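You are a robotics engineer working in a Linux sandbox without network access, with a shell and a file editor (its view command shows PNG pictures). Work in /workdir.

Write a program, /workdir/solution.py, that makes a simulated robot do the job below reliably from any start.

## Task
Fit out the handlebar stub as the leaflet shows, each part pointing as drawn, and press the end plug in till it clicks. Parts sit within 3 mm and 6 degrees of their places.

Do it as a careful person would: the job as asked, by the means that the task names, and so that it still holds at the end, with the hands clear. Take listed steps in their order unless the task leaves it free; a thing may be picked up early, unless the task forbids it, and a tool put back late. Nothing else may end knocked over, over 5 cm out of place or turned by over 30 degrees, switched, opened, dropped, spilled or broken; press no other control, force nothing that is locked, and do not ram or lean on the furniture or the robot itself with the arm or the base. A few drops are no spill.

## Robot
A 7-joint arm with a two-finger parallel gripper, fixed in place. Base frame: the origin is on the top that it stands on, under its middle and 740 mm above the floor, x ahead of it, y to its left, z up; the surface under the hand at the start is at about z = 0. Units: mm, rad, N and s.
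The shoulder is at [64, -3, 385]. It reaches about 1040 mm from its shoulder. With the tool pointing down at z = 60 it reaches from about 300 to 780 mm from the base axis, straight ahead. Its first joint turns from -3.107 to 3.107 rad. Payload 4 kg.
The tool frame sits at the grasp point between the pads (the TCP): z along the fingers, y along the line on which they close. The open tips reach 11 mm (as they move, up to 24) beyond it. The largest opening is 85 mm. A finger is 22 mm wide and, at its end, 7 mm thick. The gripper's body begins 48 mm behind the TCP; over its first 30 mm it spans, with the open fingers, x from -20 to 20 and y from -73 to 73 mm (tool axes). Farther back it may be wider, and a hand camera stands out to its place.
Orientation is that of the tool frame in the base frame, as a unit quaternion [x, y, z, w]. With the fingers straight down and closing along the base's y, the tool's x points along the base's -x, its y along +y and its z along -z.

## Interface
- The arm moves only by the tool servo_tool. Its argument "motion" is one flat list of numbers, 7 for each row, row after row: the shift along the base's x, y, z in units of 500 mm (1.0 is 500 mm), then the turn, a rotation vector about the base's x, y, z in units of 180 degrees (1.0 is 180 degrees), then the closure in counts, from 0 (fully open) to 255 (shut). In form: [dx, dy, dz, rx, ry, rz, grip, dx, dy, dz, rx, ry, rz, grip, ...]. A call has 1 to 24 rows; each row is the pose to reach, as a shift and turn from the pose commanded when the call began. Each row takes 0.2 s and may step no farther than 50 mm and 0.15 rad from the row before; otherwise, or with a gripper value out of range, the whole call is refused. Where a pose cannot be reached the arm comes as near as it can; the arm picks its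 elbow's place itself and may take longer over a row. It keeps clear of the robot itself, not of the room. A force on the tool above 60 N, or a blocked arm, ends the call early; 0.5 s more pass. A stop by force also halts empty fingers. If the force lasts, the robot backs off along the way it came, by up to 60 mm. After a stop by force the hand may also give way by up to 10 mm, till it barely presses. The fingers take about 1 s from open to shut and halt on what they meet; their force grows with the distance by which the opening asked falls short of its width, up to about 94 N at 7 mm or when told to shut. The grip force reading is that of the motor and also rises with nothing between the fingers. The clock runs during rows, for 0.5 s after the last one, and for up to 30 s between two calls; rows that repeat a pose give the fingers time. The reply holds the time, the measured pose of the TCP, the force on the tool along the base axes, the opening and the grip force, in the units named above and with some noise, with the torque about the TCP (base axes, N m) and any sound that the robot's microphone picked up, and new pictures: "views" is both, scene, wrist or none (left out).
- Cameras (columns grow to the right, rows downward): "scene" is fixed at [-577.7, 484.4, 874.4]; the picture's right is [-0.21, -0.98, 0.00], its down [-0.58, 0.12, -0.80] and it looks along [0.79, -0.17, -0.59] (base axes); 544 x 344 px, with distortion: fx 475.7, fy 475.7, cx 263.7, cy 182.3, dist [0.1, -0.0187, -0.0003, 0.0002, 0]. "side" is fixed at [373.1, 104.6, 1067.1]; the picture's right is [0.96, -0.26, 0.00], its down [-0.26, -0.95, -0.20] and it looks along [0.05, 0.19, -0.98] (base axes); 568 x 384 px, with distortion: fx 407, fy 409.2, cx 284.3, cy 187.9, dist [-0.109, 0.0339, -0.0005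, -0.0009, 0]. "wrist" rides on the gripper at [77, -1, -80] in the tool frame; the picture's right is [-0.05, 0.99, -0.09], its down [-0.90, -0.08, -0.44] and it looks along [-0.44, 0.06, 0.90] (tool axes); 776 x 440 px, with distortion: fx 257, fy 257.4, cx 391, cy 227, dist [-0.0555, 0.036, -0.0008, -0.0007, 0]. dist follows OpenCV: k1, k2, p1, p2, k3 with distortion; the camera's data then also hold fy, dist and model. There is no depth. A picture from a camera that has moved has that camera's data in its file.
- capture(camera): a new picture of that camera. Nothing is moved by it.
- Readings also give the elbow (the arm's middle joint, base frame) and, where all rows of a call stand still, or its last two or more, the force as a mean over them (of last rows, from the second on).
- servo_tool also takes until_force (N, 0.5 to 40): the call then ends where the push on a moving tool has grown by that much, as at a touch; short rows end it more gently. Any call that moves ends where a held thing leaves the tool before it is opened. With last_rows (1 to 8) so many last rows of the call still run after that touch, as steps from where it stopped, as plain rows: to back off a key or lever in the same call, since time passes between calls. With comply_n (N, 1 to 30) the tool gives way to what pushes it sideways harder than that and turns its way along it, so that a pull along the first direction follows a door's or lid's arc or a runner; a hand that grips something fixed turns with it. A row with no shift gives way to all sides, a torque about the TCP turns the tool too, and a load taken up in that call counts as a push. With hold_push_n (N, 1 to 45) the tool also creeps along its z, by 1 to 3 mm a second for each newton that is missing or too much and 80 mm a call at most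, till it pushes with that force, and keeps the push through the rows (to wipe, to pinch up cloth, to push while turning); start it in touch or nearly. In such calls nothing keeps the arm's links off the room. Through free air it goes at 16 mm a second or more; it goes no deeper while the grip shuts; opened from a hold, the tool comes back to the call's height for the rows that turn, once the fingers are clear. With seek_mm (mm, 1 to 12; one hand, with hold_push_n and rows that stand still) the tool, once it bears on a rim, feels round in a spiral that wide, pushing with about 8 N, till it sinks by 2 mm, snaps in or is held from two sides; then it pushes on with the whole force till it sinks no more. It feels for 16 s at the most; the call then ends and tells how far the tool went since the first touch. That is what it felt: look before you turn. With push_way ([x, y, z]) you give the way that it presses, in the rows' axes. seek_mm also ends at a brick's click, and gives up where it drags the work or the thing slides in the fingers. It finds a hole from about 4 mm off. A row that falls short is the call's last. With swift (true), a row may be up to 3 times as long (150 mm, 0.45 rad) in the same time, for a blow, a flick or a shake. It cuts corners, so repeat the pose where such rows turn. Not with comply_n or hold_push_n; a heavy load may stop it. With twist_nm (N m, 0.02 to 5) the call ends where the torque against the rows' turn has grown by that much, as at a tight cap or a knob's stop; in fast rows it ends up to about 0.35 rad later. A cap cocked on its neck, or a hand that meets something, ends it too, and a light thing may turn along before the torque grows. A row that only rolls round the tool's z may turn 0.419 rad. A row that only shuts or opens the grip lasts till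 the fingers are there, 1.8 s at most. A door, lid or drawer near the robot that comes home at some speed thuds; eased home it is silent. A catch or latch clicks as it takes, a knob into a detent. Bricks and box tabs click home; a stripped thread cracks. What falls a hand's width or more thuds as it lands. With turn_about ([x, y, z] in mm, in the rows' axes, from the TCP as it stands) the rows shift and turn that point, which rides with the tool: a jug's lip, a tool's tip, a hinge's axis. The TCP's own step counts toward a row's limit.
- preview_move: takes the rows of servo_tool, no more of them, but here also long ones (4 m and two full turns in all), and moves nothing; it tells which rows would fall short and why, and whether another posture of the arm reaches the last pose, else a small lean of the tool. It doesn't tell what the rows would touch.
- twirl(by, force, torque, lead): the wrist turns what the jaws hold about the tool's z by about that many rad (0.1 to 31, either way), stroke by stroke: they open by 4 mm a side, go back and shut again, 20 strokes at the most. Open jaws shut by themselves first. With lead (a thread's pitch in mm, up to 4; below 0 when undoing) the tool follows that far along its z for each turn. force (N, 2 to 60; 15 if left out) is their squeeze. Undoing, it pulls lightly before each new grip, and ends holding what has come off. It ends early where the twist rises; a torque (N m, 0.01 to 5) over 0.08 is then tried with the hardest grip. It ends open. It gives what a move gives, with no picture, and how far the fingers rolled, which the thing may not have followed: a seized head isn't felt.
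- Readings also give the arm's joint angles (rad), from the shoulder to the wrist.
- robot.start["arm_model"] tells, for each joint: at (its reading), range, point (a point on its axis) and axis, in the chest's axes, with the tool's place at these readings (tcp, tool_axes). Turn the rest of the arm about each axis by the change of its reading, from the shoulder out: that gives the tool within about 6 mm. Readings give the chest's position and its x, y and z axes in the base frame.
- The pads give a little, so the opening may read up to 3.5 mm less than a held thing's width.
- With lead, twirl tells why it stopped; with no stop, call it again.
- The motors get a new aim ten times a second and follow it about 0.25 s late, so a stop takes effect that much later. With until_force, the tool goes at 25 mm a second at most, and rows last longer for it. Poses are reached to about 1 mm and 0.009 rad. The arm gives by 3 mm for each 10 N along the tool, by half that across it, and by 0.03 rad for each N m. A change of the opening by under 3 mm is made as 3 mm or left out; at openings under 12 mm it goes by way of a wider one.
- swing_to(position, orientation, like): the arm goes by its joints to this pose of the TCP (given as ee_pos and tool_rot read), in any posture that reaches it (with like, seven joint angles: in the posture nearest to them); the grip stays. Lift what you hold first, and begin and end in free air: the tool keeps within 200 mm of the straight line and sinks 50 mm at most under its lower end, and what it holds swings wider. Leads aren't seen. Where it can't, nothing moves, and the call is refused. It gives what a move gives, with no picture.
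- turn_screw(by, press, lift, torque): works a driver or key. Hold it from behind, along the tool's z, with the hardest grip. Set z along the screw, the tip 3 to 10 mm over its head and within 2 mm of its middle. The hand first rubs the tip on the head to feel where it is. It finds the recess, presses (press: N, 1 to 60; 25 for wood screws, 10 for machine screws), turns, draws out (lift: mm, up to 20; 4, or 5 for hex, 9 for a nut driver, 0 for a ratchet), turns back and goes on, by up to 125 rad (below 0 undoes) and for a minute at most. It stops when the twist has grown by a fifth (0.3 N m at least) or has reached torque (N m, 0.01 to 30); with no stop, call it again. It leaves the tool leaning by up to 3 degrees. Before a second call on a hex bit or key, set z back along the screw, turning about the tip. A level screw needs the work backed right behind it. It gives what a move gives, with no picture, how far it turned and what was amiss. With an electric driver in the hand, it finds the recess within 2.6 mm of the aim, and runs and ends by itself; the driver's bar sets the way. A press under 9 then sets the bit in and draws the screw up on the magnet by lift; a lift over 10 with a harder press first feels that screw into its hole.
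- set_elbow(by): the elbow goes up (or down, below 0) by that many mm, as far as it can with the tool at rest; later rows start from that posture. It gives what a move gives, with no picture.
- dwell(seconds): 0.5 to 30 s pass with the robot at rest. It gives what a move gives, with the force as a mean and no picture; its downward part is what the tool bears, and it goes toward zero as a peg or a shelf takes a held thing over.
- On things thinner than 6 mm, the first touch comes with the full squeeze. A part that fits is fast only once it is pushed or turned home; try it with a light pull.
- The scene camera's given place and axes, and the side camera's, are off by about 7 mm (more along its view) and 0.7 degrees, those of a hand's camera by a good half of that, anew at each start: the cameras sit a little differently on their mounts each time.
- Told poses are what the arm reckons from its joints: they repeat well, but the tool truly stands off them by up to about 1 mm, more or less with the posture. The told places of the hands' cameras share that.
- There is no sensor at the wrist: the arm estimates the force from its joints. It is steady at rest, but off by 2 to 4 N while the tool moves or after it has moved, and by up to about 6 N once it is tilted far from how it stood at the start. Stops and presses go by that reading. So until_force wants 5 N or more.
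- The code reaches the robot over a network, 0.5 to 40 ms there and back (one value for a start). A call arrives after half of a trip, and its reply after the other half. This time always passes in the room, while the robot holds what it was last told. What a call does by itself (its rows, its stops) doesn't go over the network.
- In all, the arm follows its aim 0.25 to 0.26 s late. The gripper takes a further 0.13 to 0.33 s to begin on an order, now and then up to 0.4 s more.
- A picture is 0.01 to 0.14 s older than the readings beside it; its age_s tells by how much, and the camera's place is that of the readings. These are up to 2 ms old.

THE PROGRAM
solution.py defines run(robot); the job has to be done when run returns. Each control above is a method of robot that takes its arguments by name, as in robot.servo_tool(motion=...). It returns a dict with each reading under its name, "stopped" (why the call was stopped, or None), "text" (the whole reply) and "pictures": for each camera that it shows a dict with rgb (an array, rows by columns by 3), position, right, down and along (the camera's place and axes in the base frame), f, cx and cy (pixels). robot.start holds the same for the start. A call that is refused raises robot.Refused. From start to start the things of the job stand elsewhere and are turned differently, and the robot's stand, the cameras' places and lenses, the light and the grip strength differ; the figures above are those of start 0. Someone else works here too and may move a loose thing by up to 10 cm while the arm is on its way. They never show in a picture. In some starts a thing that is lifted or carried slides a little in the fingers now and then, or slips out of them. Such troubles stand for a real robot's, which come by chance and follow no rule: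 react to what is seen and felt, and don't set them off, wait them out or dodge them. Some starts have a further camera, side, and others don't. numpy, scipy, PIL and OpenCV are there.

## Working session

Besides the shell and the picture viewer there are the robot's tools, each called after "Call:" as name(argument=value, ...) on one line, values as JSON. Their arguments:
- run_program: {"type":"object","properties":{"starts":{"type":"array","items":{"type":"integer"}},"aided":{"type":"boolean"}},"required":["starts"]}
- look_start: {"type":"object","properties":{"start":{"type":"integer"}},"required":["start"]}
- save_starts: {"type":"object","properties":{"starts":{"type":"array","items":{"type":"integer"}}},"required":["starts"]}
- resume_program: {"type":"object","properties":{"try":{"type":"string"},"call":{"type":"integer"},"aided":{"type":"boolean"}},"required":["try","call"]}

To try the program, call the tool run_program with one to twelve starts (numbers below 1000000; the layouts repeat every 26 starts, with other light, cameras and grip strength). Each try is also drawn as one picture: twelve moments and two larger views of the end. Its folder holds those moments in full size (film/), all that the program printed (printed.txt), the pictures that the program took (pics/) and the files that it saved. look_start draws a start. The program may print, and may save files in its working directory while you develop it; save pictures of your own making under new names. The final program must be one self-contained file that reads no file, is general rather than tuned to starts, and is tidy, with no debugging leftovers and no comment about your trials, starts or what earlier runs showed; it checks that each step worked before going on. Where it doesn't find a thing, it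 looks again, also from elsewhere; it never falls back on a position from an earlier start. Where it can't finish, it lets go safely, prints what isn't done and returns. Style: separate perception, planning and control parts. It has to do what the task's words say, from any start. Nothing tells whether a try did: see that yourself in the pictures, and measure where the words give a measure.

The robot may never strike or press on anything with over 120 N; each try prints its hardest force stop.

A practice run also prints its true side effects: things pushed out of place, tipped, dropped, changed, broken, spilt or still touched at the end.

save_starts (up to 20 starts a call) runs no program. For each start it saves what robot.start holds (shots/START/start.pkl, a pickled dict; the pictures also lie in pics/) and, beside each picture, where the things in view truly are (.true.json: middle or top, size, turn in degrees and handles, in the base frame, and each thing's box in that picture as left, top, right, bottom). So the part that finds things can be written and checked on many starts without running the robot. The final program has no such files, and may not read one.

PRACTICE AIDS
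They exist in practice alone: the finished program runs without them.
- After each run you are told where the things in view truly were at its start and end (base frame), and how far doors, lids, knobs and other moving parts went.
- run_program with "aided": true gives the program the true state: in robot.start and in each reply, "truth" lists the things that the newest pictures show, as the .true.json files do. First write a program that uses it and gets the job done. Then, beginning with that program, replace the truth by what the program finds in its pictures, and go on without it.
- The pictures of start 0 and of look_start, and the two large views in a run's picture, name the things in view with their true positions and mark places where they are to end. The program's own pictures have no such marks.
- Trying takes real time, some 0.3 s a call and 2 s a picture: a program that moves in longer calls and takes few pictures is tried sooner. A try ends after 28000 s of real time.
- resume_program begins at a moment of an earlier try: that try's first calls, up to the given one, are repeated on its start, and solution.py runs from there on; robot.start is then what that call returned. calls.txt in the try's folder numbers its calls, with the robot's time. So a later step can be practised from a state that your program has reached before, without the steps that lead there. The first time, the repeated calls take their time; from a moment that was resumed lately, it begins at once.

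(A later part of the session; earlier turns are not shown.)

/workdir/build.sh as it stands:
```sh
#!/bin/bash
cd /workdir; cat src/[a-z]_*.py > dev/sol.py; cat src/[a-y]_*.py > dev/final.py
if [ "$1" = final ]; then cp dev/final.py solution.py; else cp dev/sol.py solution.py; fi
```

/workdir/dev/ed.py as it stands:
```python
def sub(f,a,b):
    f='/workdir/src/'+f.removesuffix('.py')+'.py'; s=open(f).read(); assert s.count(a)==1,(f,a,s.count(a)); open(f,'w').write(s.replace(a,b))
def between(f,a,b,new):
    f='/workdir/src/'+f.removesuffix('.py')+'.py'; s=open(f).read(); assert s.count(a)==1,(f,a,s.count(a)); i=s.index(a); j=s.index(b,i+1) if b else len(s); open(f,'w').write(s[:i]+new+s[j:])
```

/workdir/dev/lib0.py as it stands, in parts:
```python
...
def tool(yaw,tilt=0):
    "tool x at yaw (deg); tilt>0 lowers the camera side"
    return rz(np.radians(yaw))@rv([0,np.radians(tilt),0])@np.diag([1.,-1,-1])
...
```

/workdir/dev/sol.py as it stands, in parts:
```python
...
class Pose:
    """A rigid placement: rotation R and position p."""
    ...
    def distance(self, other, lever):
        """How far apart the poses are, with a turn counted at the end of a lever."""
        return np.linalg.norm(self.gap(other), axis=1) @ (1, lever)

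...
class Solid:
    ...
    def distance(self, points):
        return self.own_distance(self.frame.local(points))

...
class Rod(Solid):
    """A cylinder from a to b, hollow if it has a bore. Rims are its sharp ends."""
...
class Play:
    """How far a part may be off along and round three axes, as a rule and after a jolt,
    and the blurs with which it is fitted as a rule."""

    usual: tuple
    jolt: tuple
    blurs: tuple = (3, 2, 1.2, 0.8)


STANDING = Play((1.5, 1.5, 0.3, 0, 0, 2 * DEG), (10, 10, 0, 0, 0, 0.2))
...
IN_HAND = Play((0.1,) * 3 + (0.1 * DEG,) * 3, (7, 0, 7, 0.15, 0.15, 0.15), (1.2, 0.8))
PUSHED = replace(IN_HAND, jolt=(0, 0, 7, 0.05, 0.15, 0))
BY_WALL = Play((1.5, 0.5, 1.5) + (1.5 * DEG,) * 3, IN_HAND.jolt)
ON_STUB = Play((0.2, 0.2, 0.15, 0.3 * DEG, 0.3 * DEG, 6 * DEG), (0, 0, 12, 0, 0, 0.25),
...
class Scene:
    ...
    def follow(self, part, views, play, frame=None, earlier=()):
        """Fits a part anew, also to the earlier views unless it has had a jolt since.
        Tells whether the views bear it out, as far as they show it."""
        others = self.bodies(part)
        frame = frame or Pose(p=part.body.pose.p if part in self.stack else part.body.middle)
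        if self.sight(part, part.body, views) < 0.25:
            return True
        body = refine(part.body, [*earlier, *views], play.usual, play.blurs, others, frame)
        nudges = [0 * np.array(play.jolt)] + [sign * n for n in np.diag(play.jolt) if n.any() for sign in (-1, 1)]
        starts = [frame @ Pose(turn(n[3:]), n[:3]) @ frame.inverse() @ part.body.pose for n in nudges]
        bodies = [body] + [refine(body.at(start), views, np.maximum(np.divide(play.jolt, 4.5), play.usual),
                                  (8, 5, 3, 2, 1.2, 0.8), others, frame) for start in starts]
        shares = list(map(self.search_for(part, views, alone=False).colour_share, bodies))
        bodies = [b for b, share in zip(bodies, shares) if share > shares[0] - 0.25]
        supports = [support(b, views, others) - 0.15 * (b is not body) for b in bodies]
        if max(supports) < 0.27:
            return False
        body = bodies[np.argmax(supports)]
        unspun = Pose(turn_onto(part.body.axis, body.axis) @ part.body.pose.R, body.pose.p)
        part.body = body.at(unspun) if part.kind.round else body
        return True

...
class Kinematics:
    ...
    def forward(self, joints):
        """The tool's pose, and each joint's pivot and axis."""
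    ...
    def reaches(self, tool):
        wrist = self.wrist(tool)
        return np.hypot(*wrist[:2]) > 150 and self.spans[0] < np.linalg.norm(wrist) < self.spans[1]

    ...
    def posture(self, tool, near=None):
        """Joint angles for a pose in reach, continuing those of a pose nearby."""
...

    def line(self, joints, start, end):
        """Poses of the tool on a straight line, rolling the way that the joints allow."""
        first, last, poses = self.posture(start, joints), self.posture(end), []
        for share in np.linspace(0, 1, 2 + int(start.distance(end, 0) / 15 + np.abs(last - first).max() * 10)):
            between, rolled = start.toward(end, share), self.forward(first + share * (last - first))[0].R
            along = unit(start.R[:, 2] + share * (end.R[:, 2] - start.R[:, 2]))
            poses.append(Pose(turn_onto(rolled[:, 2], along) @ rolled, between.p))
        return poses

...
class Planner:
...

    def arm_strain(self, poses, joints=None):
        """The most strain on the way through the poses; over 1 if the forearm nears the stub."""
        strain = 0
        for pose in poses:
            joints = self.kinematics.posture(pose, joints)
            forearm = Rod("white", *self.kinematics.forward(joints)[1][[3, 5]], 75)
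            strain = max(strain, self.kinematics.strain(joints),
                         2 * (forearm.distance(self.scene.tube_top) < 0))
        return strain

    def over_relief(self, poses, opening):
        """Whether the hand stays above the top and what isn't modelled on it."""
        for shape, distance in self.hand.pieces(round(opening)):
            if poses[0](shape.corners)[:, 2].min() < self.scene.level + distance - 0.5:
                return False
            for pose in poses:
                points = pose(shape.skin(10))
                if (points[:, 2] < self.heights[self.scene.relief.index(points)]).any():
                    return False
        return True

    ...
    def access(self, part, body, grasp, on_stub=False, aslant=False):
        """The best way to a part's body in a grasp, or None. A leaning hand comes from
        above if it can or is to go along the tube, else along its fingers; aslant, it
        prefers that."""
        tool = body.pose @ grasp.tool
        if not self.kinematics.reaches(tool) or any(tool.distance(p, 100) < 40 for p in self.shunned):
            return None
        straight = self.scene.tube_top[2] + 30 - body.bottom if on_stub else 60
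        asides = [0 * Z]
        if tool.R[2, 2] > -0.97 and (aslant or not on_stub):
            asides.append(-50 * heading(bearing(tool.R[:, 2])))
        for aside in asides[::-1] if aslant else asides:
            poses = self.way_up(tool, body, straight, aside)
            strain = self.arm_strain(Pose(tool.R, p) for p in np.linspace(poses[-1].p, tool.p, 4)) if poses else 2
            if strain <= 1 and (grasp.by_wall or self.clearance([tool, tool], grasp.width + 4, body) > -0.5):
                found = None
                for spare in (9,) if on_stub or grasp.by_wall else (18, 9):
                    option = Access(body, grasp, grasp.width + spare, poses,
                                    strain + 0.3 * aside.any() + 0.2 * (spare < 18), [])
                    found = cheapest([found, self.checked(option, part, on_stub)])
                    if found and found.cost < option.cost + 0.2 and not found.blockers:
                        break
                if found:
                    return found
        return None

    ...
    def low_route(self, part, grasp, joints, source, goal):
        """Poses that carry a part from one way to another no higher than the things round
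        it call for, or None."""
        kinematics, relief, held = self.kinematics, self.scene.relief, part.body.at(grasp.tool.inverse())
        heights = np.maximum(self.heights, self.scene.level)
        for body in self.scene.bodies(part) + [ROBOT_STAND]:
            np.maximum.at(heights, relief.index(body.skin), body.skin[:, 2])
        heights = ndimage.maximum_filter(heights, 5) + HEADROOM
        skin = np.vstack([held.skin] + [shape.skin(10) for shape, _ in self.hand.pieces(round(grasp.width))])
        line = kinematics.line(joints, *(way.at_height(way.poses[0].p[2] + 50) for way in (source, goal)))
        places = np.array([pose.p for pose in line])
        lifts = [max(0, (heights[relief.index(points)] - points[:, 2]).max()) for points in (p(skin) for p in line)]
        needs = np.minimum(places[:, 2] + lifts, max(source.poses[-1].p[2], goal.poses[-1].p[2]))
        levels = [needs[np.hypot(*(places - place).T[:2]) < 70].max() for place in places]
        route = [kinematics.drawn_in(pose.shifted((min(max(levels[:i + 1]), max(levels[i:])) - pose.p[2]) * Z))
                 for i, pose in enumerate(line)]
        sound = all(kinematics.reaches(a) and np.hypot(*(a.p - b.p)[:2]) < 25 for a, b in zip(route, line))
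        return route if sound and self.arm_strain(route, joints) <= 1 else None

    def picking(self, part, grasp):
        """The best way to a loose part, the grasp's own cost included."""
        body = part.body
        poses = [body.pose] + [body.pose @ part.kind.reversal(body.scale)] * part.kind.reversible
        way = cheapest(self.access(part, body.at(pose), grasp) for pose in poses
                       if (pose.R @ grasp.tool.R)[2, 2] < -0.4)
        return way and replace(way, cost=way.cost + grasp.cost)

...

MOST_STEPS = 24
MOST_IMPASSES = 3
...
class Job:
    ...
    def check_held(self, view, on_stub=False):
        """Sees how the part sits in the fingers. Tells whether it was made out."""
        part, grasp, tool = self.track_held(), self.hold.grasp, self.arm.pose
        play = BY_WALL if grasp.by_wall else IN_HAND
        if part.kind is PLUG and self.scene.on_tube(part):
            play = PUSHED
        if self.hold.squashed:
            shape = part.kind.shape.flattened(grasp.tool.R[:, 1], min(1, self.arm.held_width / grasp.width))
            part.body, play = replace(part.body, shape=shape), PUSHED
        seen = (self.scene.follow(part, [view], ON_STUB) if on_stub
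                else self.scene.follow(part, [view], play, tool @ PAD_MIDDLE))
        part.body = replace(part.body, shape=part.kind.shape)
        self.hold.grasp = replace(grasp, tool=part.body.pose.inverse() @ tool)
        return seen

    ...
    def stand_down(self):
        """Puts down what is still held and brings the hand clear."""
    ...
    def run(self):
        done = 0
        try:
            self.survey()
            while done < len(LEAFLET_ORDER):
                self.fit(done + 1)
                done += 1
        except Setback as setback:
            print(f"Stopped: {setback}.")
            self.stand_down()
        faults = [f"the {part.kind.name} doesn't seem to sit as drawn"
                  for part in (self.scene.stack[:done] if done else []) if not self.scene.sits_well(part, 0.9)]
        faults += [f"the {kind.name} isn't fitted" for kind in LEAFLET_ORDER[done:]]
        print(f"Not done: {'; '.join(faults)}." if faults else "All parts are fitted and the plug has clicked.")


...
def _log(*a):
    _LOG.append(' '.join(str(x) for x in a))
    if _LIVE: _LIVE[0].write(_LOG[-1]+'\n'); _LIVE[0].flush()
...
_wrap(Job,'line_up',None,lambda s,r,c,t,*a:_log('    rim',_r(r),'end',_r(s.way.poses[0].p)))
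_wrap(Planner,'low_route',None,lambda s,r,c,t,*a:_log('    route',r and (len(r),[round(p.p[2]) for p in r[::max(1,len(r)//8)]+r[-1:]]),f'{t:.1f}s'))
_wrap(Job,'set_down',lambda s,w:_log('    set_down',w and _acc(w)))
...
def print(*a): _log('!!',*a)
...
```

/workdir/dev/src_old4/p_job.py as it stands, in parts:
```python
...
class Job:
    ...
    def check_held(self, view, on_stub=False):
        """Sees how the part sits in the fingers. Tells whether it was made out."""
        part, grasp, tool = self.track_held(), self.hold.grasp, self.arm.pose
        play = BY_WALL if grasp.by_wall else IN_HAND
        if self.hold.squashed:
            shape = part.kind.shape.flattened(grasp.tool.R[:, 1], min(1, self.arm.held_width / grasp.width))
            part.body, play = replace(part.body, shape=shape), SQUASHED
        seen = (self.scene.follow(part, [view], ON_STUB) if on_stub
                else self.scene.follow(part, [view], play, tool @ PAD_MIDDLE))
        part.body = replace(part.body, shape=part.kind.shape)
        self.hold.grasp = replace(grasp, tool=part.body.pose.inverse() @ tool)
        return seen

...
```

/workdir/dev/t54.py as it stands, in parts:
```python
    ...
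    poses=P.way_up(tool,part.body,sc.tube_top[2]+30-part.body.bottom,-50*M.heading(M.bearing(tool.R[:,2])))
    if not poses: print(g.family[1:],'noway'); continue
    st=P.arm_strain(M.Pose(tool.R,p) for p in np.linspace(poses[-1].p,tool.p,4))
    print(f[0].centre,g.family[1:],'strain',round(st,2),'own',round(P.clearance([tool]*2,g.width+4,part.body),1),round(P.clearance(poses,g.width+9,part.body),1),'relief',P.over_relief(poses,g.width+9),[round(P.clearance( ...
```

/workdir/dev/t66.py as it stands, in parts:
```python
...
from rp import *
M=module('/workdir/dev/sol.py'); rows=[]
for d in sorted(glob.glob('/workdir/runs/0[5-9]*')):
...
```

```bash
cd /workdir; cat > /tmp/e.py <<'E'
import sys; sys.path.insert(0,'/workdir/dev')
from ed import *
sub('f_scene','''    and the blurs with which it is fitted as a rule."""''','''    the blurs with which it is fitted as a rule, and the least support that bears a fit out."""''')
sub('f_scene','''    blurs: tuple = (3, 2, 1.2, 0.8)
''','''    blurs: tuple = (3, 2, 1.2, 0.8)
    least: float = 0.27
''')
sub('f_scene','''BY_WALL = Play''','''SQUASHED = replace(IN_HAND, jolt=(0, 0, 10, 0.05, 0.15, 0), least=0.4)
BY_WALL = Play''')
sub('f_scene','if max(supports) < 0.27:','if max(supports) < play.least:')
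sub('p_job','replace(part.body, shape=shape), PUSHED','replace(part.body, shape=shape), SQUASHED')
sub('p_job','MOST_STEPS = 24','MOST_STEPS = 50')
sub('h_plan','''    def line(self, joints, start, end):''','''    def postures(self, poses, joints=None):
        """Joint angles for poses that follow one another."""
        return np.array([joints := self.posture(pose, joints) for pose in poses])

    def line(self, joints, start, end):''')
between('h_plan','    def arm_strain(self, poses','    def over_relief','''    def arm_strain(self, postures):
        """The most strain in the postures; over 1 if the forearm nears the stub."""
        strain = 0
        for joints in postures:
            forearm = Rod("white", *self.kinematics.forward(joints)[1][[3, 5]], 75)
            strain = max(strain, self.kinematics.strain(joints),
                         2 * (forearm.distance(self.scene.tube_top) < 0))
        return strain

''')
sub('h_plan','''            strain = self.arm_strain(Pose(tool.R, p) for p in np.linspace(poses[-1].p, tool.p, 4)) if poses else 2
''','''            if not poses:
                continue
            strain = self.arm_strain(self.kinematics.postures(
                Pose(tool.R, p) for p in np.linspace(poses[-1].p, tool.p, 4)))
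''')
sub('h_plan','''        it call for, or None."""''','''        it call for, or None. The arm would drop its elbow rather than roll its forearm far."""''')
between('h_plan','        sound = all(kinematics.reaches(a)','    def picking','''        if not all(kinematics.reaches(a) and np.hypot(*(a.p - b.p)[:2]) < 25 for a, b in zip(route, line)):
            return None
        postures = kinematics.postures(route, joints)
        return route if np.ptp(postures[:, 4]) < 2.1 and self.arm_strain(postures) <= 1 else None

''')
E
python /tmp/e.py; ./build.sh; python --version; grep -n "arm_strain" src/*; cat dev/t64.py; ls /tmp/sc*.pkl | wc -l
```

```text
Python 3.13.15
src/h_plan.py:325:    def arm_strain(self, postures):
src/h_plan.py:378:            strain = self.arm_strain(self.kinematics.postures(
src/h_plan.py:433:        return route if np.ptp(postures[:, 4]) < 2.1 and self.arm_strain(postures) <= 1 else None
"""shift plans for fallen parts: old vs new"""
import sys,time; from rp import *
M=module(sys.argv[1]); rng=np.random.default_rng(1); out=[]
for s in (0,2,5,8,11,14,17,22):
    try: job=cached(M,s)
    except FileNotFoundError: continue
    sc=job.scene; K=job.arm.kinematics; inland=sc.relief.depth_in(sc.relief.top)
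    for step in range(8):
        part=sc.due[0]
        if step in (1,2,4,6,7) and rng.random()<0.6:
            up=M.unit(np.array(part.kind.fallen[rng.integers(len(part.kind.fallen))],float)); R=M.turn(M.Z*rng.uniform(0,6.28))@M.turn_onto(up,M.Z); sh=part.kind.shape; k=sc.stub.scale
            mid=np.append(part.body.middle[:2],sc.level+0.3+sh.standing_height(R[2])*k); part.body=part.body.at(M.Pose(R,mid-R@sh.middle*k))
            t=time.process_time(); P=job.planner(); mv=P.shifting(part); t=time.process_time()-t
            if mv and mv.purpose.name=='SHIFT':
                j=K.posture(mv.picking.poses[0],K.posture(mv.picking.poses[-1])); r=P.low_route(mv.part,mv.picking.grasp,j,mv.picking,mv.placing)
                out.append(f"{s}{mv.part.kind.name[-4:]} c{mv.cost:.1f} h{r and round(max(p.p[2] for p in r))} d{np.hypot(*(mv.placing.body.middle-mv.part.body.middle)[:2]):.0f} in{inland[sc.relief.index(mv.placing.body.middle)]:.0f} {t:.0f}s")
            else: out.append(f"{s}{part.kind.name[-4:]} {mv and mv.purpose.name}")
        sc.stack.append(part); part.body=sc.seat(part)
print('\n'.join(out))
23
```

```bash
cd /workdir; cat > /tmp/e.py <<'E'
import sys; sys.path.insert(0,'/workdir/dev')
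from ed import *
sub('z_debug',"lambda s,r,c,t,*a:_log('    route',","lambda s,r,c,t,*a:_tb.extract_stack()[-3].name=='carry_to' and _log('    route',")
E
python /tmp/e.py; ./build.sh; cd dev; python t64.py sol.py | tr '\n' ';'
```

```text
0ever c1.4 h98 d3 in108 10s;0grip DRAG;0plug c1.5 h80 d168 in148 10s;2ever c2.6 h201 d36 in307 8s;2bell c4.0 h87 d126 in282 17s;2grip c1.5 hNone d413 in276 7s;2 end c1.0 h90 d4 in240 8s;2plug c0.6 h153 d256 in302 5s;5ever c2.3 h180 d71 in90 16s;5plug c1.5 h133 d302 in140 7s;8bell c0.4 h101 d363 in108 8s;11bell c0.2 h73 d110 in264 10s;11grip c0.9 h95 d67 in98 6s;11plug c0.8 h174 d143 in264 6s;14bell c3.5 hNone d125 in288 19s;14grip None;17ever c2.2 h150 d211 in120 16s;17bell c3.0 h84 d287 in180 9s;17plug c6.5 h73 d148 in241 13s;22ever c1.5 h300 d62 in217 9s;22grip c1.2 h304 d386 in231 7s;
```

Call:
run_program(starts=[54,48,56,57], aided=true)

```text
start 54: the program ran to its end; ended at 928 s after 352 calls; force stops 0; side effects: stub grip is still touched; picture: runs/067_start54/film.png
truly, at the start (base frame, mm): gear shifter middle [580.0, 274.0, -2.0], turned -47.0 degrees; brake lever middle [352.0, 162.0, 46.0], turned 43.0 degrees; brass bell middle [717.0, 334.0, 12.0], turned -171.0 degrees; lock ring middle [670.0, 104.0, -4.0], turned 131.0 degrees; rubber grip middle [336.0, 372.0, 41.0], turned -132.0 degrees; lock ring middle [496.0, 321.0, -4.0], turned -14.0 degrees; blue bar end middle [525.0, 144.0, 3.0], turned 110.0 degrees; end plug middle [246.0, 208.0, 3.0], turned -142.0 degrees; brass thumb nut middle [111.0, 275.0, 107.0], turned 4.0 degrees; clamping flange middle [111.0, 275.0, 93.0], turned 4.0 degrees; felt wheel middle [111.0, 275.0, 79.0], turned 4.0 degrees; worn wheel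 middle [111.0, 275.0, 60.0], turned 4.0 degrees; arbor leaflet middle [-29.0, 586.0, 134.0], turned 4.0 degrees; arbor shaft middle [111.0, 275.0, 57.0], turned 4.0 degrees; scrap tray middle [-24.0, 364.0, 4.0], turned -2.0 degrees; new wheel middle [-49.0, 254.0, 0.0], turned -9.0 degrees
truly, at the end (base frame, mm): gear shifter middle [370.0, 304.0, 22.0], turned 0.0 degrees; brake lever middle [424.0, 305.0, 84.0], turned 3.0 degrees; brass bell middle [402.0, 290.0, 67.0], turned 4.0 degrees; lock ring middle [400.0, 304.0, 65.0], turned 30.0 degrees; rubber grip middle [636.0, 215.0, 324.0], turned 45.0 degrees; lock ring middle [496.0, 321.0, -4.0], turned -14.0 degrees; blue bar end middle [525.0, 144.0, 3.0], turned 110.0 degrees; end plug middle [246.0, 208.0, 3.0], turned -142.0 degrees

start 48: the program ran to its end; ended at 823 s after 332 calls; force stops 0; side effects: stub grip is still touched; picture: runs/067_start48/film.png
truly, at the start (base frame, mm): gear shifter middle [648.0, 197.0, -3.0], turned -42.0 degrees; brake lever middle [636.0, -39.0, 40.0], turned 163.0 degrees; brass bell middle [644.0, 278.0, 9.0], turned 163.0 degrees; lock ring middle [341.0, 155.0, -5.0], turned 111.0 degrees; rubber grip middle [432.0, 309.0, 36.0], turned 26.0 degrees; lock ring middle [648.0, 123.0, -5.0], turned 33.0 degrees; blue bar end middle [440.0, 94.0, 2.0], turned 122.0 degrees; end plug middle [379.0, 269.0, 2.0], turned -163.0 degrees; brass thumb nut middle [215.0, 208.0, 101.0], turned -6.0 degrees; clamping flange middle [215.0, 208.0, 88.0], turned -6.0 degrees; felt wheel middle [215.0, 208.0, 74.0], turned -6.0 degrees; worn wheel middle [215.0, 208.0, 56.0], turned -6.0 degrees; arbor shaft middle [215.0, 208.0,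 53.0], turned -6.0 degrees
truly, at the end (base frame, mm): gear shifter middle [477.0, 193.0, 18.0], turned -6.0 degrees; brake lever middle [525.0, 187.0, 75.0], turned -6.0 degrees; brass bell middle [503.0, 177.0, 59.0], turned -5.0 degrees; lock ring middle [341.0, 155.0, -5.0], turned 111.0 degrees; rubber grip middle [505.0, 190.0, 252.0], turned -168.0 degrees; lock ring middle [504.0, 190.0, 57.0], turned -93.0 degrees; blue bar end middle [439.0, 94.0, 2.0], turned 122.0 degrees; end plug middle [379.0, 269.0, 2.0], turned -163.0 degrees; brass thumb nut middle [215.0, 208.0, 101.0], turned -6.0 degrees; clamping flange middle [215.0, 208.0, 88.0], turned -6.0 degrees; felt wheel middle [215.0, 208.0, 74.0], turned -6.0 degrees; worn wheel middle [215.0, 208.0, 56.0], turned -6.0 degrees; handlebar leaflet middle [729.0, 449.0, 116.0], turned 1.0 degrees

start 56: the program ran to its end; ended at 972 s after 393 calls; force stops 0; side effects: none; picture: runs/067_start56/film.png
truly, at the start (base frame, mm): gear shifter middle [551.0, 324.0, 5.0], turned -109.0 degrees; brake lever middle [385.0, 304.0, 51.0], turned 75.0 degrees; brass bell middle [603.0, 76.0, 18.0], turned -151.0 degrees; lock ring middle [300.0, 197.0, 3.0], turned -68.0 degrees; rubber grip middle [667.0, 415.0, 46.0], turned -143.0 degrees; lock ring middle [670.0, 258.0, 3.0], turned 176.0 degrees; blue bar end middle [478.0, 155.0, 10.0], turned -24.0 degrees; end plug middle [326.0, 260.0, 10.0], turned -102.0 degrees
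truly, at the end (base frame, mm): gear shifter middle [430.0, 276.0, 27.0], turned 4.0 degrees; brake lever middle [479.0, 280.0, 87.0], turned 5.0 degrees; brass bell middle [460.0, 266.0, 70.0], turned 6.0 degrees; lock ring middle [459.0, 278.0, 174.0], turned -168.0 degrees; rubber grip middle [458.0, 278.0, 121.0], turned -173.0 degrees; lock ring middle [458.0, 278.0, 68.0], turned 31.0 degrees; blue bar end middle [504.0, 281.0, 190.0], turned 4.0 degrees; end plug middle [458.0, 278.0, 202.0], turned -24.0 degrees; brass thumb nut middle [170.0, 249.0, 116.0], turned 4.0 degrees; clamping flange middle [170.0, 249.0, 102.0], turned 4.0 degrees; felt wheel middle [170.0, 249.0, 87.0], turned 4.0 degrees; worn wheel middle [170.0, 249.0, 68.0], turned 4.0 degrees; arbor shaft middle [170.0, 249.0, 65.0], turned 4.0 degrees; handlebar leaflet middle [574.0, 596.0, 122.0], turned 3.0 degrees

start 57: the program ran to its end; ended at 897 s after 369 calls; force stops 0; side effects: none; picture: runs/067_start57/film.png
truly, at the start (base frame, mm): gear shifter middle [704.0, 291.0, 2.0], turned 104.0 degrees; brake lever middle [350.0, 326.0, 49.0], turned -14.0 degrees; brass bell middle [618.0, 208.0, 15.0], turned 166.0 degrees; lock ring middle [486.0, 313.0, 0.0], turned -165.0 degrees; rubber grip middle [175.0, 218.0, 44.0], turned -99.0 degrees; lock ring middle [566.0, 267.0, 0.0], turned 56.0 degrees; blue bar end middle [326.0, 68.0, 7.0], turned 14.0 degrees; end plug middle [509.0, 363.0, 7.0], turned -23.0 degrees
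truly, at the end (base frame, mm): gear shifter middle [317.0, 262.0, 25.0], turned -3.0 degrees; brake lever middle [367.0, 260.0, 86.0], turned -3.0 degrees; brass bell middle [344.0, 248.0, 69.0], turned -4.0 degrees; lock ring middle [345.0, 261.0, 175.0], turned -78.0 degrees; rubber grip middle [345.0, 261.0, 121.0], turned 46.0 degrees; lock ring middle [345.0, 261.0, 66.0], turned -80.0 degrees; blue bar end middle [392.0, 260.0, 192.0], turned -2.0 degrees; end plug middle [346.0, 261.0, 204.0], turned 65.0 degrees; brass thumb nut middle [55.0, 263.0, 100.0], turned -2.0 degrees; clamping flange middle [55.0, 263.0, 88.0], turned -2.0 degrees; felt wheel middle [55.0, 263.0, 75.0], turned -2.0 degrees; worn wheel middle [55.0, 263.0, 58.0], turned -2.0 degrees; handlebar leaflet middle [488.0, 564.0, 133.0], turned -2.0 degrees
```

```bash
cd /workdir; tail -22 runs/067_start54/log.txt | cut -c1-200; python dev/sm.py 067_ | cut -c1-600
```

```text
      #345 911s servo 3r [0.0, 0.0, 0.0] -> [264.6, 335.3, 24.8] F [-1.0, -1.0, 1.0] w 28.3 1.3     
      #346 912s servo 3r [0.0, 0.0, 0.0] -> [264.7, 335.4, 25.0] F [-1.0, -1.0, 1.0] w 24.1 4.1     
      #347 914s servo 3r [0.0, 0.0, 0.0] -> [264.7, 335.5, 25.0] F [-1.0, -1.0, 1.0] w 22.4 6.3     
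    set_down [[4.0, -0.0, 57.0] w32 lean -70 open 50 n2 c0.61 at [634.0, 213.0, -9.0] tilt 0]
    route None 0.0s
      #348 918s servo 20r [-0.4, 0.7, 284.2] -> [264.5, 335.8, 308.9] F [1.0, -0.0, -1.0] w 22.4 6.2     
      #349 920s swing  -> [452.3, 321.1, 324.6] F [1.0, -0.0, 0.0] w 22.4 6.5     
      #350 924s swing  -> [582.6, 268.9, 332.0] F [1.0, 2.0, -2.0] w 22.4 6.1     
      #351 927s swing  -> [618.2, 204.7, 336.5] F [1.0, 2.0, -1.0] w 22.4 6.2     
      #352 928s servo 1r [0.0, 0.0, 0.0] -> [618.2, 204.8, 336.4] F [1.0, 2.0, -1.0] w 22.4 6.2 PIC    
!! on.py", line 2363, in check_held
    else self.scene.follow(part, [view], play, tool @ PAD_MIDDLE))
         ~~~~~~~~~~~~~~~~~^^^^^^^^^^^^^^^^^^^^^^^^^^^^^^^^^^^^^^^
  File "solution.py", line 2677, in f
    if after: after(self,r,c,_tm.process_time()-t,*a,**k)
              ~~~~~^^^^^^^^^^^^^^^^^^^^^^^^^^^^^^^^^^^^^^
  File "solution.py", line 2692, in _sh
    _log('    follow',{PUSHED:"pushed",STANDING:'top',LYING:'lying',IN_HAND:'hand',BY_WALL:'hand',ON_STUB:'stub'}[play],part.kind.name,'' if r else 'LOST','d',_r(d@R),'rot',_r(s@R/DEG),f'sup {support(
                      ~~~~~~~~~~~~~~~~~~~~~~~~~~~~~~~~~~~~~~~~~~~~~~~~~~~~~~~~~~~~~~~~~~~~~~~~~~~~~~~~~~~~~~~~~~~^^^^^^
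KeyError: Play(usual=(0.1, 0.1, 0.1, 0.0017453292519943296, 0.0017453292519943296, 0.0017453292519943296), jolt=(0, 0, 10, 0.05, 0.15, 0), blurs=(1.2, 0.8), least=0.4)

MB 548 cpu 134
067_start48 shifter:25, lever:-10, !slipped out, lever>tip, lever:-10, !slipped out, lever:-10, bell:40, ring:45, grip:tip, !doesn't stay, grip:0, !on.py", line 2363,, MB 503 cpu 97 | shifter -0.1/-0.6(-0.0)/0.57 lever -0.1/-0.6(-0.0)/0.63 bell 0.1/1.1(0.6)/0.53 ring 0.0/-0.0/0.62
067_start54 shifter:45, !slid in, shifter:45, lever:-10, bell DRAG 5, bell:45, ring:45, grip:tip, !slipped out, grip DRAG tip, grip>tip, !on.py", line 2363,, MB 548 cpu 134 | shifter -0.0/0.5(0.1)/0.56 lever -0.0/0.1(-0.4)/0.63 bell 0.0/2.2(0.8)/0.63 ring 0.0/-0.0/0.60
067_start56 lever DRAG -10, shifter:25, lever:-10, bell:30, ring:45, grip:tip, ring:0, end:-10, plug:0, snap, !All parts are, MB 496 cpu 113 | shifter 0.1/1.3(0.9)/0.37 lever 0.0/2.2(0.8)/0.47 bell 0.2/1.5(-0.9)/0.59 ring 0.3/0.0/0.69 grip 0.0/0.0/0.74 end 1.2/-0.1(-0.5)/0.55 plug -0.1/-0.0/0.72
067_start57 shifter:25, lever:-20, bell:45, ring:45, grip:tip, ring:0, end:5, seek, plug:0, snap, !All parts are, MB 497 cpu 93 | shifter 0.0/0.1(0.8)/0.55 lever 0.1/-0.4(0.3)/0.56 bell 0.1/-1.7(-0.1)/0.57 ring 0.2/-0.0/0.65 grip 0.0/-0.0/0.67 end 0.9/0.9(0.5)/0.61 plug 1.1/0.0/0.76
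```

```bash
cd /workdir; cat > /tmp/e.py <<'E'
import sys; sys.path.insert(0,'/workdir/dev')
from ed import *
sub('z_debug','{PUSHED:"pushed",','{PUSHED:"pushed",SQUASHED:"pushed",')
sub('p_job','''            print(f"Stopped: {setback}.")
            self.stand_down()
''','''            print(f"Stopped: {setback}.")
        finally:
            self.stand_down()
''')
E
python /tmp/e.py; ./build.sh
```

```text
(no output)
```

Call:
run_program(starts=[54,48,58,59], aided=true)

```text
start 54: the program ran to its end; ended at 1628 s after 645 calls; force stops 0; side effects: none; picture: runs/068_start54/film.png
truly, at the start (base frame, mm): gear shifter middle [580.0, 274.0, -2.0], turned -47.0 degrees; brake lever middle [352.0, 162.0, 46.0], turned 43.0 degrees; brass bell middle [717.0, 334.0, 12.0], turned -171.0 degrees; lock ring middle [670.0, 104.0, -4.0], turned 131.0 degrees; rubber grip middle [336.0, 372.0, 41.0], turned -132.0 degrees; lock ring middle [496.0, 321.0, -4.0], turned -14.0 degrees; blue bar end middle [525.0, 144.0, 3.0], turned 110.0 degrees; end plug middle [246.0, 208.0, 3.0], turned -142.0 degrees; brass thumb nut middle [111.0, 275.0, 107.0], turned 4.0 degrees; clamping flange middle [111.0, 275.0, 93.0], turned 4.0 degrees; felt wheel middle [111.0, 275.0, 79.0], turned 4.0 degrees; worn wheel middle [111.0, 275.0, 60.0], turned 4.0 degrees; arbor leaflet middle [-29.0, 586.0, 134.0], turned 4.0 degrees; arbor shaft middle [111.0, 275.0, 57.0], turned 4.0 degrees; scrap tray middle [-24.0, 364.0, 4.0], turned -2.0 degrees; new wheel middle [-49.0, 254.0, 0.0], turned -9.0 degrees
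truly, at the end (base frame, mm): gear shifter middle [370.0, 302.0, 22.0], turned 4.0 degrees; brake lever middle [422.0, 305.0, 84.0], turned 4.0 degrees; brass bell middle [401.0, 290.0, 66.0], turned 5.0 degrees; lock ring middle [400.0, 303.0, 64.0], turned 33.0 degrees; rubber grip middle [400.0, 303.0, 119.0], turned 176.0 degrees; lock ring middle [400.0, 303.0, 175.0], turned -6.0 degrees; blue bar end middle [448.0, 306.0, 192.0], turned 3.0 degrees; end plug middle [400.0, 304.0, 204.0], turned 103.0 degrees; brass thumb nut middle [111.0, 275.0, 107.0], turned 4.0 degrees; clamping flange middle [111.0, 275.0, 93.0], turned 4.0 degrees; felt wheel middle [111.0, 275.0, 79.0], turned 4.0 degrees; worn wheel middle [111.0, 275.0, 60.0], turned 4.0 degrees; handlebar leaflet middle [583.0, 604.0, 134.0], turned -2.0 degrees

start 48: the program ran to its end; ended at 992 s after 416 calls; force stops 0; side effects: none; picture: runs/068_start48/film.png
truly, at the start (base frame, mm): gear shifter middle [648.0, 197.0, -3.0], turned -42.0 degrees; brake lever middle [636.0, -39.0, 40.0], turned 163.0 degrees; brass bell middle [644.0, 278.0, 9.0], turned 163.0 degrees; lock ring middle [341.0, 155.0, -5.0], turned 111.0 degrees; rubber grip middle [432.0, 309.0, 36.0], turned 26.0 degrees; lock ring middle [648.0, 123.0, -5.0], turned 33.0 degrees; blue bar end middle [440.0, 94.0, 2.0], turned 122.0 degrees; end plug middle [379.0, 269.0, 2.0], turned -163.0 degrees; brass thumb nut middle [215.0, 208.0, 101.0], turned -6.0 degrees; clamping flange middle [215.0, 208.0, 88.0], turned -6.0 degrees; felt wheel middle [215.0, 208.0, 74.0], turned -6.0 degrees; worn wheel middle [215.0, 208.0, 56.0], turned -6.0 degrees; arbor shaft middle [215.0,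 208.0, 53.0], turned -6.0 degrees
truly, at the end (base frame, mm): gear shifter middle [477.0, 192.0, 18.0], turned -6.0 degrees; brake lever middle [524.0, 188.0, 75.0], turned -6.0 degrees; brass bell middle [503.0, 178.0, 59.0], turned -6.0 degrees; lock ring middle [504.0, 190.0, 157.0], turned 7.0 degrees; rubber grip middle [504.0, 190.0, 106.0], turned -170.0 degrees; lock ring middle [504.0, 190.0, 56.0], turned -91.0 degrees; blue bar end middle [547.0, 186.0, 172.0], turned -6.0 degrees; end plug middle [504.0, 190.0, 184.0], turned -123.0 degrees; brass thumb nut middle [215.0, 208.0, 101.0], turned -6.0 degrees; clamping flange middle [215.0, 208.0, 88.0], turned -6.0 degrees; felt wheel middle [215.0, 208.0, 74.0], turned -6.0 degrees; worn wheel middle [215.0, 208.0, 56.0], turned -6.0 degrees; handlebar leaflet middle [729.0, 449.0, 116.0], turned 1.0 degrees

start 58: the program ran to its end; ended at 881 s after 368 calls; force stops 0; side effects: none; picture: runs/068_start58/film.png
truly, at the start (base frame, mm): gear shifter middle [532.0, 50.0, 1.0], turned 152.0 degrees; brake lever middle [584.0, 221.0, 49.0], turned 125.0 degrees; brass bell middle [705.0, 276.0, 14.0], turned 172.0 degrees; lock ring middle [409.0, 306.0, -1.0], turned 77.0 degrees; rubber grip middle [427.0, 55.0, 44.0], turned -7.0 degrees; lock ring middle [708.0, 29.0, -1.0], turned -51.0 degrees; blue bar end middle [863.0, 153.0, 6.0], turned 51.0 degrees; end plug middle [376.0, 241.0, 6.0], turned 113.0 degrees; brass thumb nut middle [174.0, 209.0, 111.0], turned -6.0 degrees; clamping flange middle [174.0, 209.0, 97.0], turned -6.0 degrees; felt wheel middle [174.0, 209.0, 83.0], turned -6.0 degrees; worn wheel middle [174.0, 209.0, 64.0], turned -6.0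 degrees; arbor shaft middle [174.0, 209.0, 61.0], turned -6.0 degrees; arbor leaflet middle [89.0, 539.0, 117.0], turned -6.0 degrees
truly, at the end (base frame, mm): gear shifter middle [434.0, 192.0, 24.0], turned -7.0 degrees; brake lever middle [486.0, 186.0, 88.0], turned -6.0 degrees; brass bell middle [462.0, 175.0, 70.0], turned -8.0 degrees; lock ring middle [464.0, 189.0, 180.0], turned 101.0 degrees; rubber grip middle [464.0, 189.0, 123.0], turned -35.0 degrees; lock ring middle [463.0, 189.0, 67.0], turned -176.0 degrees; blue bar end middle [512.0, 183.0, 197.0], turned -7.0 degrees; end plug middle [464.0, 189.0, 209.0], turned 77.0 degrees; brass thumb nut middle [174.0, 209.0, 111.0], turned -6.0 degrees; clamping flange middle [174.0, 209.0, 97.0], turned -6.0 degrees; felt wheel middle [174.0, 209.0, 83.0], turned -6.0 degrees; worn wheel middle [174.0, 209.0, 64.0], turned -6.0 degrees; handlebar leaflet middle [621.0, 478.0, 117.0], turned -6.0 degrees

start 59: the program ran to its end; ended at 931 s after 377 calls; force stops 0; side effects: none; picture: runs/068_start59/film.png
truly, at the start (base frame, mm): gear shifter middle [101.0, -415.0, 2.0], turned 57.0 degrees; brake lever middle [398.0, -314.0, 49.0], turned -99.0 degrees; brass bell middle [120.0, -337.0, 15.0], turned -96.0 degrees; lock ring middle [367.0, -481.0, 0.0], turned 93.0 degrees; rubber grip middle [167.0, -220.0, 44.0], turned 162.0 degrees; lock ring middle [93.0, -519.0, 0.0], turned -139.0 degrees; blue bar end middle [375.0, -93.0, 7.0], turned 77.0 degrees; end plug middle [333.0, -299.0, 7.0], turned -70.0 degrees
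truly, at the end (base frame, mm): gear shifter middle [273.0, -261.0, 25.0], turned -83.0 degrees; brake lever middle [278.0, -312.0, 86.0], turned -84.0 degrees; brass bell middle [263.0, -291.0, 69.0], turned -84.0 degrees; lock ring middle [276.0, -290.0, 66.0], turned -80.0 degrees; rubber grip middle [276.0, -290.0, 121.0], turned -40.0 degrees; lock ring middle [276.0, -290.0, 175.0], turned 19.0 degrees; blue bar end middle [283.0, -337.0, 192.0], turned -82.0 degrees; end plug middle [276.0, -290.0, 204.0], turned -138.0 degrees; brass thumb nut middle [231.0, -4.0, 99.0], turned -83.0 degrees; clamping flange middle [231.0, -4.0, 87.0], turned -83.0 degrees; felt wheel middle [231.0, -4.0, 74.0], turned -83.0 degrees; worn wheel middle [231.0, -4.0, 57.0], turned -83.0 degrees; arbor shaft middle [231.0, -4.0, 54.0], turned -83.0 degrees; handlebar leaflet middle [599.0, -382.0, 122.0], turned -83.0 degrees
```

```bash
cd /workdir; python dev/sm.py 068_ | cut -c1-700; ls runs/068_start54 runs/068_start54/film; cat src/c_vision* 
```

```text
068_start48 shifter:25, thud, !slipped out, shifter:25, lever:-10, bell:40, ring:45, grip:tip, !doesn't stay, grip:0, ring:0, end:0, plug:0, snap, !All parts are, MB 496 cpu 108 | shifter 0.0/-0.1(0.4)/0.57 lever 0.2/-0.5/0.52 bell 0.1/-0.2(0.3)/0.59 ring 0.2/-0.0/0.68 grip 0.0/-0.0/0.73 end 0.8/-0.1(0.4)/0.70 plug 1.1/-0.0/0.49
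068_start54 shifter:45, lever:-10, thud, !slipped out, lever>tip, !slid in, lever:-10, bell DRAG 5, bell:45, ring:45, grip:tip, REF, !stuck on, !slipped out, ring:25, end:0, plug:0, thud, !slipped out, plug>tip, plug>tip, plug>tip, plug:0, snap, !All parts are, MB 609 cpu 208 | shifter 0.0/0.1(-0.1)/0.55 lever 0.2/-0.6(-0.8)/0.52 bell 0.1/0.8(-0.3)/0.64 ring 0.1/-0.0/0.72 grip 0.0/-0.0/0.73 end 1.1/-0.7(0.1)/0.72 plug 0.9/0.0/0.77
068_start58 shifter:25, lever:-10, bell:45, seek, ring:45, grip:tip, ring:0, end:15, plug:0, snap, !All parts are, MB 491 cpu 99 | shifter 0.2/-0.9/0.51 lever 0.1/0.1(-0.0)/0.38 bell 0.1/-0.9(1.0)/0.55 ring 0.1/-0.0/0.62 grip 0.0/0.0/0.61 end 1.0/-0.8(0.1)/0.55 plug 2.1/-0.0/0.76
068_start59 REF, shifter:15, seek, lever:-10, bell:30, ring:45, grip:tip, ring:0, end:0, plug:20, snap, !All parts are, MB 507 cpu 107 | shifter -0.0/0.7(0.4)/0.62 lever 0.1/-1.2(-0.6)/0.59 bell 0.0/-0.9(-0.3)/0.57 ring 0.2/-0.0/0.73 grip 0.0/-0.0/0.71 end 0.9/1.0(-0.4)/0.68 plug 0.7/-0.0/0.80
runs/068_start54:
calls.txt
film
film.png
log.txt
pics
printed.txt
rec.pkl
solution.py

runs/068_start54/film:
00_0s.png
01_35s.png
02_121s.png
03_177s.png
04_253s.png
05_378s.png
06_585s.png
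07_814s.png
08_1007s.png
09_1180s.png
10_1454s.png
11_1628s.png


# =============================================================================
# Perception: pictures, and fitting shapes to their edges
# =============================================================================

def sample(image, pixels):
    """The image's values at an array of (column, row) positions."""
    flat_list = np.ascontiguousarray(pixels, np.float32).reshape(-1, 2)
    count = len(flat_list)
    padded = np.zeros((count // 1024 + 1, 1024, 2), np.float32)
    padded.reshape(-1, 2)[:count] = flat_list
    values = cv2.remap(image, padded, None, cv2.INTER_LINEAR, borderMode=cv2.BORDER_REPLICATE)
    return values.reshape(-1, *image.shape[2:])[:count].reshape(pixels.shape[:-1] + image.shape[2:])


class Mount:
    """How far a camera truly sits from its told place, along and round its own axes."""

    def __init__(self):
        self.error = np.zeros(6)

    @property
    def pose(self):
        return Pose(turn(self.error[3:]), self.error[:3])


class View:
    """A picture with its camera's data, and the hand as it stood in it."""

    def __init__(self, picture, mount, hand=None):
        self.rgb = np.ascontiguousarray(picture["rgb"], np.uint8)
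        axes = np.transpose([picture["right"], picture["down"], picture["along"]])
        self.told = Pose(Rotation.from_matrix(axes).as_matrix(), picture["position"])
        self.focus = np.array([picture["f"], picture.get("fy", picture["f"])])
        self.centre = np.array([picture["cx"], picture["cy"]])
        self.lens = np.array(picture.get("dist", np.zeros(5)), float)
        self.mount, self.hand = mount, hand

    @property
    def pose(self):
        return self.told @ self.mount.pose

    def project(self, points):
        q = self.pose.local(points)
        depth = np.maximum(q[..., 2], 1.0)
        x, y = q[..., 0] / depth, q[..., 1] / depth
        k1, k2, p1, p2, k3 = self.lens
        r = np.minimum(x * x + y * y, 8.0)
        gain = np.maximum(1 + r * (k1 + r * (k2 + r * k3)), 0.7)
        skew = np.where(r < 8.0, 2 * (p1 * y + p2 * x), 0)
        bent = np.stack([x * (gain + skew) + p2 * r, y * (gain + skew) + p1 * r], -1)
        return bent * self.focus + self.centre

    def contains(self, pixels, margin=2):
        rows, columns = self.rgb.shape[:2]
        return ((pixels[..., 0] > margin) & (pixels[..., 0] < columns - 1 - margin)
                & (pixels[..., 1] > margin) & (pixels[..., 1] < rows - 1 - margin))

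    def shows(self, points, screens=()):
        """Which points lie in the picture, hidden by neither the hand nor a screen."""
        seen = self.contains(self.project(points), 4)
        for screen in [self.hand, *screens]:
            seen[seen] = ~screen.hides(points[seen], self.pose.p)
        return seen

    def mask(self, bodies):
        """The pixels that the hand and the bodies cover."""
        covered = np.zeros(self.rgb.shape[:2], np.uint8)
        for body in [self.hand, *bodies]:
            for solid in body.shape.solids:
                corners = np.clip(self.project(body.point(solid.corners)), -9000, 9000)
                cv2.fillConvexPoly(covered, cv2.convexHull(np.int32(corners)), 1)
        return cv2.dilate(covered, np.ones((5, 5)), borderValue=1) > 0

    @cached_property
    def tone(self):
        return cv2.GaussianBlur(self.rgb.astype(np.float32), (0, 0), 0.6)

    @cached_property
    def grain(self):
        """The usual change of tone from pixel to pixel where there is no edge."""
        return float(np.median(np.linalg.norm(np.diff(self.tone[::4], axis=1), axis=2)))


@dataclass
class Outline:
    """The edges of a body that one view shows, to be matched with the picture."""

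    view: View
    points: np.ndarray
    directions: np.ndarray

    def trace(self, body):
        """The edge points in the room and the picture, their normals and weights."""
        world = body.point(self.points)
        pixels = self.view.project(world)
        along = self.view.project(body.point(self.points + 0.1 * self.directions)) - pixels
        weights = np.minimum(np.linalg.norm(along, axis=1) * 10, 1)
        return world, pixels, unit(along)[:, ::-1] * (1, -1), weights

    def edges_near(self, pixels, normals, reach):
        """Offsets along the normals, and how surely the picture has an edge at each."""
        steps = np.arange(-np.ceil(reach) - 1, np.ceil(reach) + 1.1, 0.5)
        line = pixels[:, None] + steps[:, None] * normals[:, None]
        aside = normals[:, None, ::-1] * (1, -1)
        left, middle, right = (sample(self.view.tone, line + k * aside) for k in (-1, 0, 1))
        mean = (left + middle + right) / 3
        across = np.linalg.norm(mean[:, 2:] - mean[:, :-2], axis=2)
        along = np.linalg.norm(right - left, axis=2)[:, 2:-2] / 2
        before, here, after = across[:, :-2], across[:, 1:-1], across[:, 2:]
        peak = (here > before) & (here >= after)
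        fine = 0.25 * (after - before) / np.maximum(2 * here - before - after, 1e-9)
        floor = 1.8 * self.view.grain + 0.5 + 0.03 * mean[:, 2:-2].mean(2)
        sure = (here ** 2 / (here ** 2 + 2 * along ** 2 + floor ** 2)) ** 2
        return steps[2:-2] + fine * peak, sure * peak

    def match(self, body, blur):
        """Points, their pull in px per mm of shift, the offsets found and weights."""
        world, pixels, normals, weights = self.trace(body)
        pull = np.stack([((self.view.project(world + 0.1 * e) - pixels) * normals).sum(1)
                         for e in (X, Y, Z)], 1) * 10
        offsets, sure = self.edges_near(pixels, normals, 2.5 * blur)
        votes = sure * np.exp(-0.5 * (offsets / blur) ** 2)
        total = votes.sum(1) + 1e-9
        return world, pull, (votes * offsets).sum(1) / total, weights * total / (total + 0.2)

    def support(self, body):
        """How much of the outline lies on edges of the picture, and how much there is."""
        _, pixels, normals, weights = self.trace(body)
        offsets, sure = self.edges_near(pixels, normals, 2.5)
        return (sure * np.exp(-0.5 * offsets ** 2)).max(1) @ weights, weights.sum()


def outlines_of(body, views, screens):
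    found = []
    for view in views:
        pixel = np.linalg.norm(body.middle - view.pose.p) / view.focus[0]
        points, directions = body.shape.edges(body.own(view.pose.p), 1.5 if pixel < 0.9 else 2.5)
        seen = view.shows(body.point(points), screens)
        if seen.sum() > 12:
            found.append(Outline(view, points[seen], directions[seen]))
    return found


def pad_outline(view):
    return Outline(view, *np.hsplit(OPEN_PAD_EDGES, 2))


def support(body, views, screens=()):
    """The share of the body's outline that the pictures bear out."""
    sums = np.sum([(0, 5)] + [o.support(body) for o in outlines_of(body, views, screens)], 0)
    return sums[0] / sums[1]


class LeastSquares:
    """Weighted equations for unknowns that are expected within a leeway of some values."""

    def __init__(self, leeway, expected):
        self.normal = np.diag(2 / np.maximum(leeway, 1e-6) ** 2)
        self.slope = self.normal @ expected

    def add(self, effect, offsets, weights, unknowns=np.arange(6)):
        self.normal[np.ix_(unknowns, unknowns)] += effect.T @ (effect * weights[:, None])
        self.slope[unknowns] += effect.T @ (offsets * weights)

    def solve(self):
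        return np.linalg.solve(self.normal, self.slope)


def refine(body, views, leeway, blurs, screens=(), frame=None):
    """Moves the body onto the edges in the pictures. The leeway tells how far it may
    be off along and round the axes of the frame, the blurs (px) how far edges attract."""
    frame = frame or Pose(p=body.middle)
    first, change = body.pose, np.zeros(6)
    for blur in blurs:
        outlines = outlines_of(body, views, screens)
        for _ in range(3):
            equations = LeastSquares(leeway, -change)
            for outline in outlines:
                world, pull, *found = outline.match(body, blur)
                twist = np.cross(world - frame(change[:3]), pull)
                equations.add(np.hstack([pull @ frame.R, twist @ frame.R]), *found)
            change += equations.solve()
            shift, spin = change.reshape(2, 3) @ frame.R.T
            body = body.at(first.turned(turn(spin), frame.p).shifted(shift))
    return body


def camera_effect(view, world, pull):
    """How matched points move in the picture as the camera shifts and turns on its mount."""
    return np.hstack([-pull @ view.pose.R, np.cross(view.pose.p - world, pull) @ view.pose.R])


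def calibrate(bodies, views, blurs):
    """Fits the camera's mount to the open fingers and to bodies that stand on one top,
    and with it the bodies' places and their common size."""
    mount, count = views[0].mount, 3 * len(bodies) + 8
    leeway = np.array([10, 10, 0.2] * len(bodies) + [10, 0.1, 4, 4, 5] + [0.3 * DEG] * 3)
    for blur in blurs:
        outlines = [outlines_of(b, views, [o for o in bodies if o is not b]) for b in bodies]
        for _ in range(3):
            equations = LeastSquares(leeway, np.r_[np.zeros(count - 6), -mount.error])
            for view in views:
                world, pull, *found = pad_outline(view).match(view.hand, blur)
                equations.add(camera_effect(view, world, pull), *found, np.r_[-6:0])
            for i, body in enumerate(bodies):
                for outline in outlines[i]:
                    world, pull, *found = outline.match(body, blur)
                    lever = world - body.pose.p
                    effect = np.column_stack([
                        pull[:, :2], np.cross(lever, pull)[:, 2], pull[:, 2], (lever * pull).sum(1),
                        camera_effect(outline.view, world, pull)])
                    equations.add(effect, *found, np.r_[3 * i:3 * i + 3, -8:0])
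            step = equations.solve()
            rise, growth = step[-8:-6]
            bodies = [Body(b.shape, Pose(turn(Z * yaw) @ b.pose.R, b.pose.p + (x, y, rise)),
                           b.scale * (1 + growth))
                      for b, (x, y, yaw) in zip(bodies, step[:-8].reshape(-1, 3))]
            mount.error += step[-6:]
    return bodies


def calibrate_on_fingers(views):
    """A first fit of the camera's mount, which may be far off along its view."""
    mount, tries = views[0].mount, []
    for along in (-15, 0, 15):
        mount.error = np.array([0, 0, along, 0, 0, 0], float)
        calibrate([], views, (9, 6, 4, 2.5, 1.5, 1))
        tries.append((sum(pad_outline(v).support(v.hand)[0] for v in views), mount.error))
    mount.error = max(tries, key=lambda result: result[0])[1]
```

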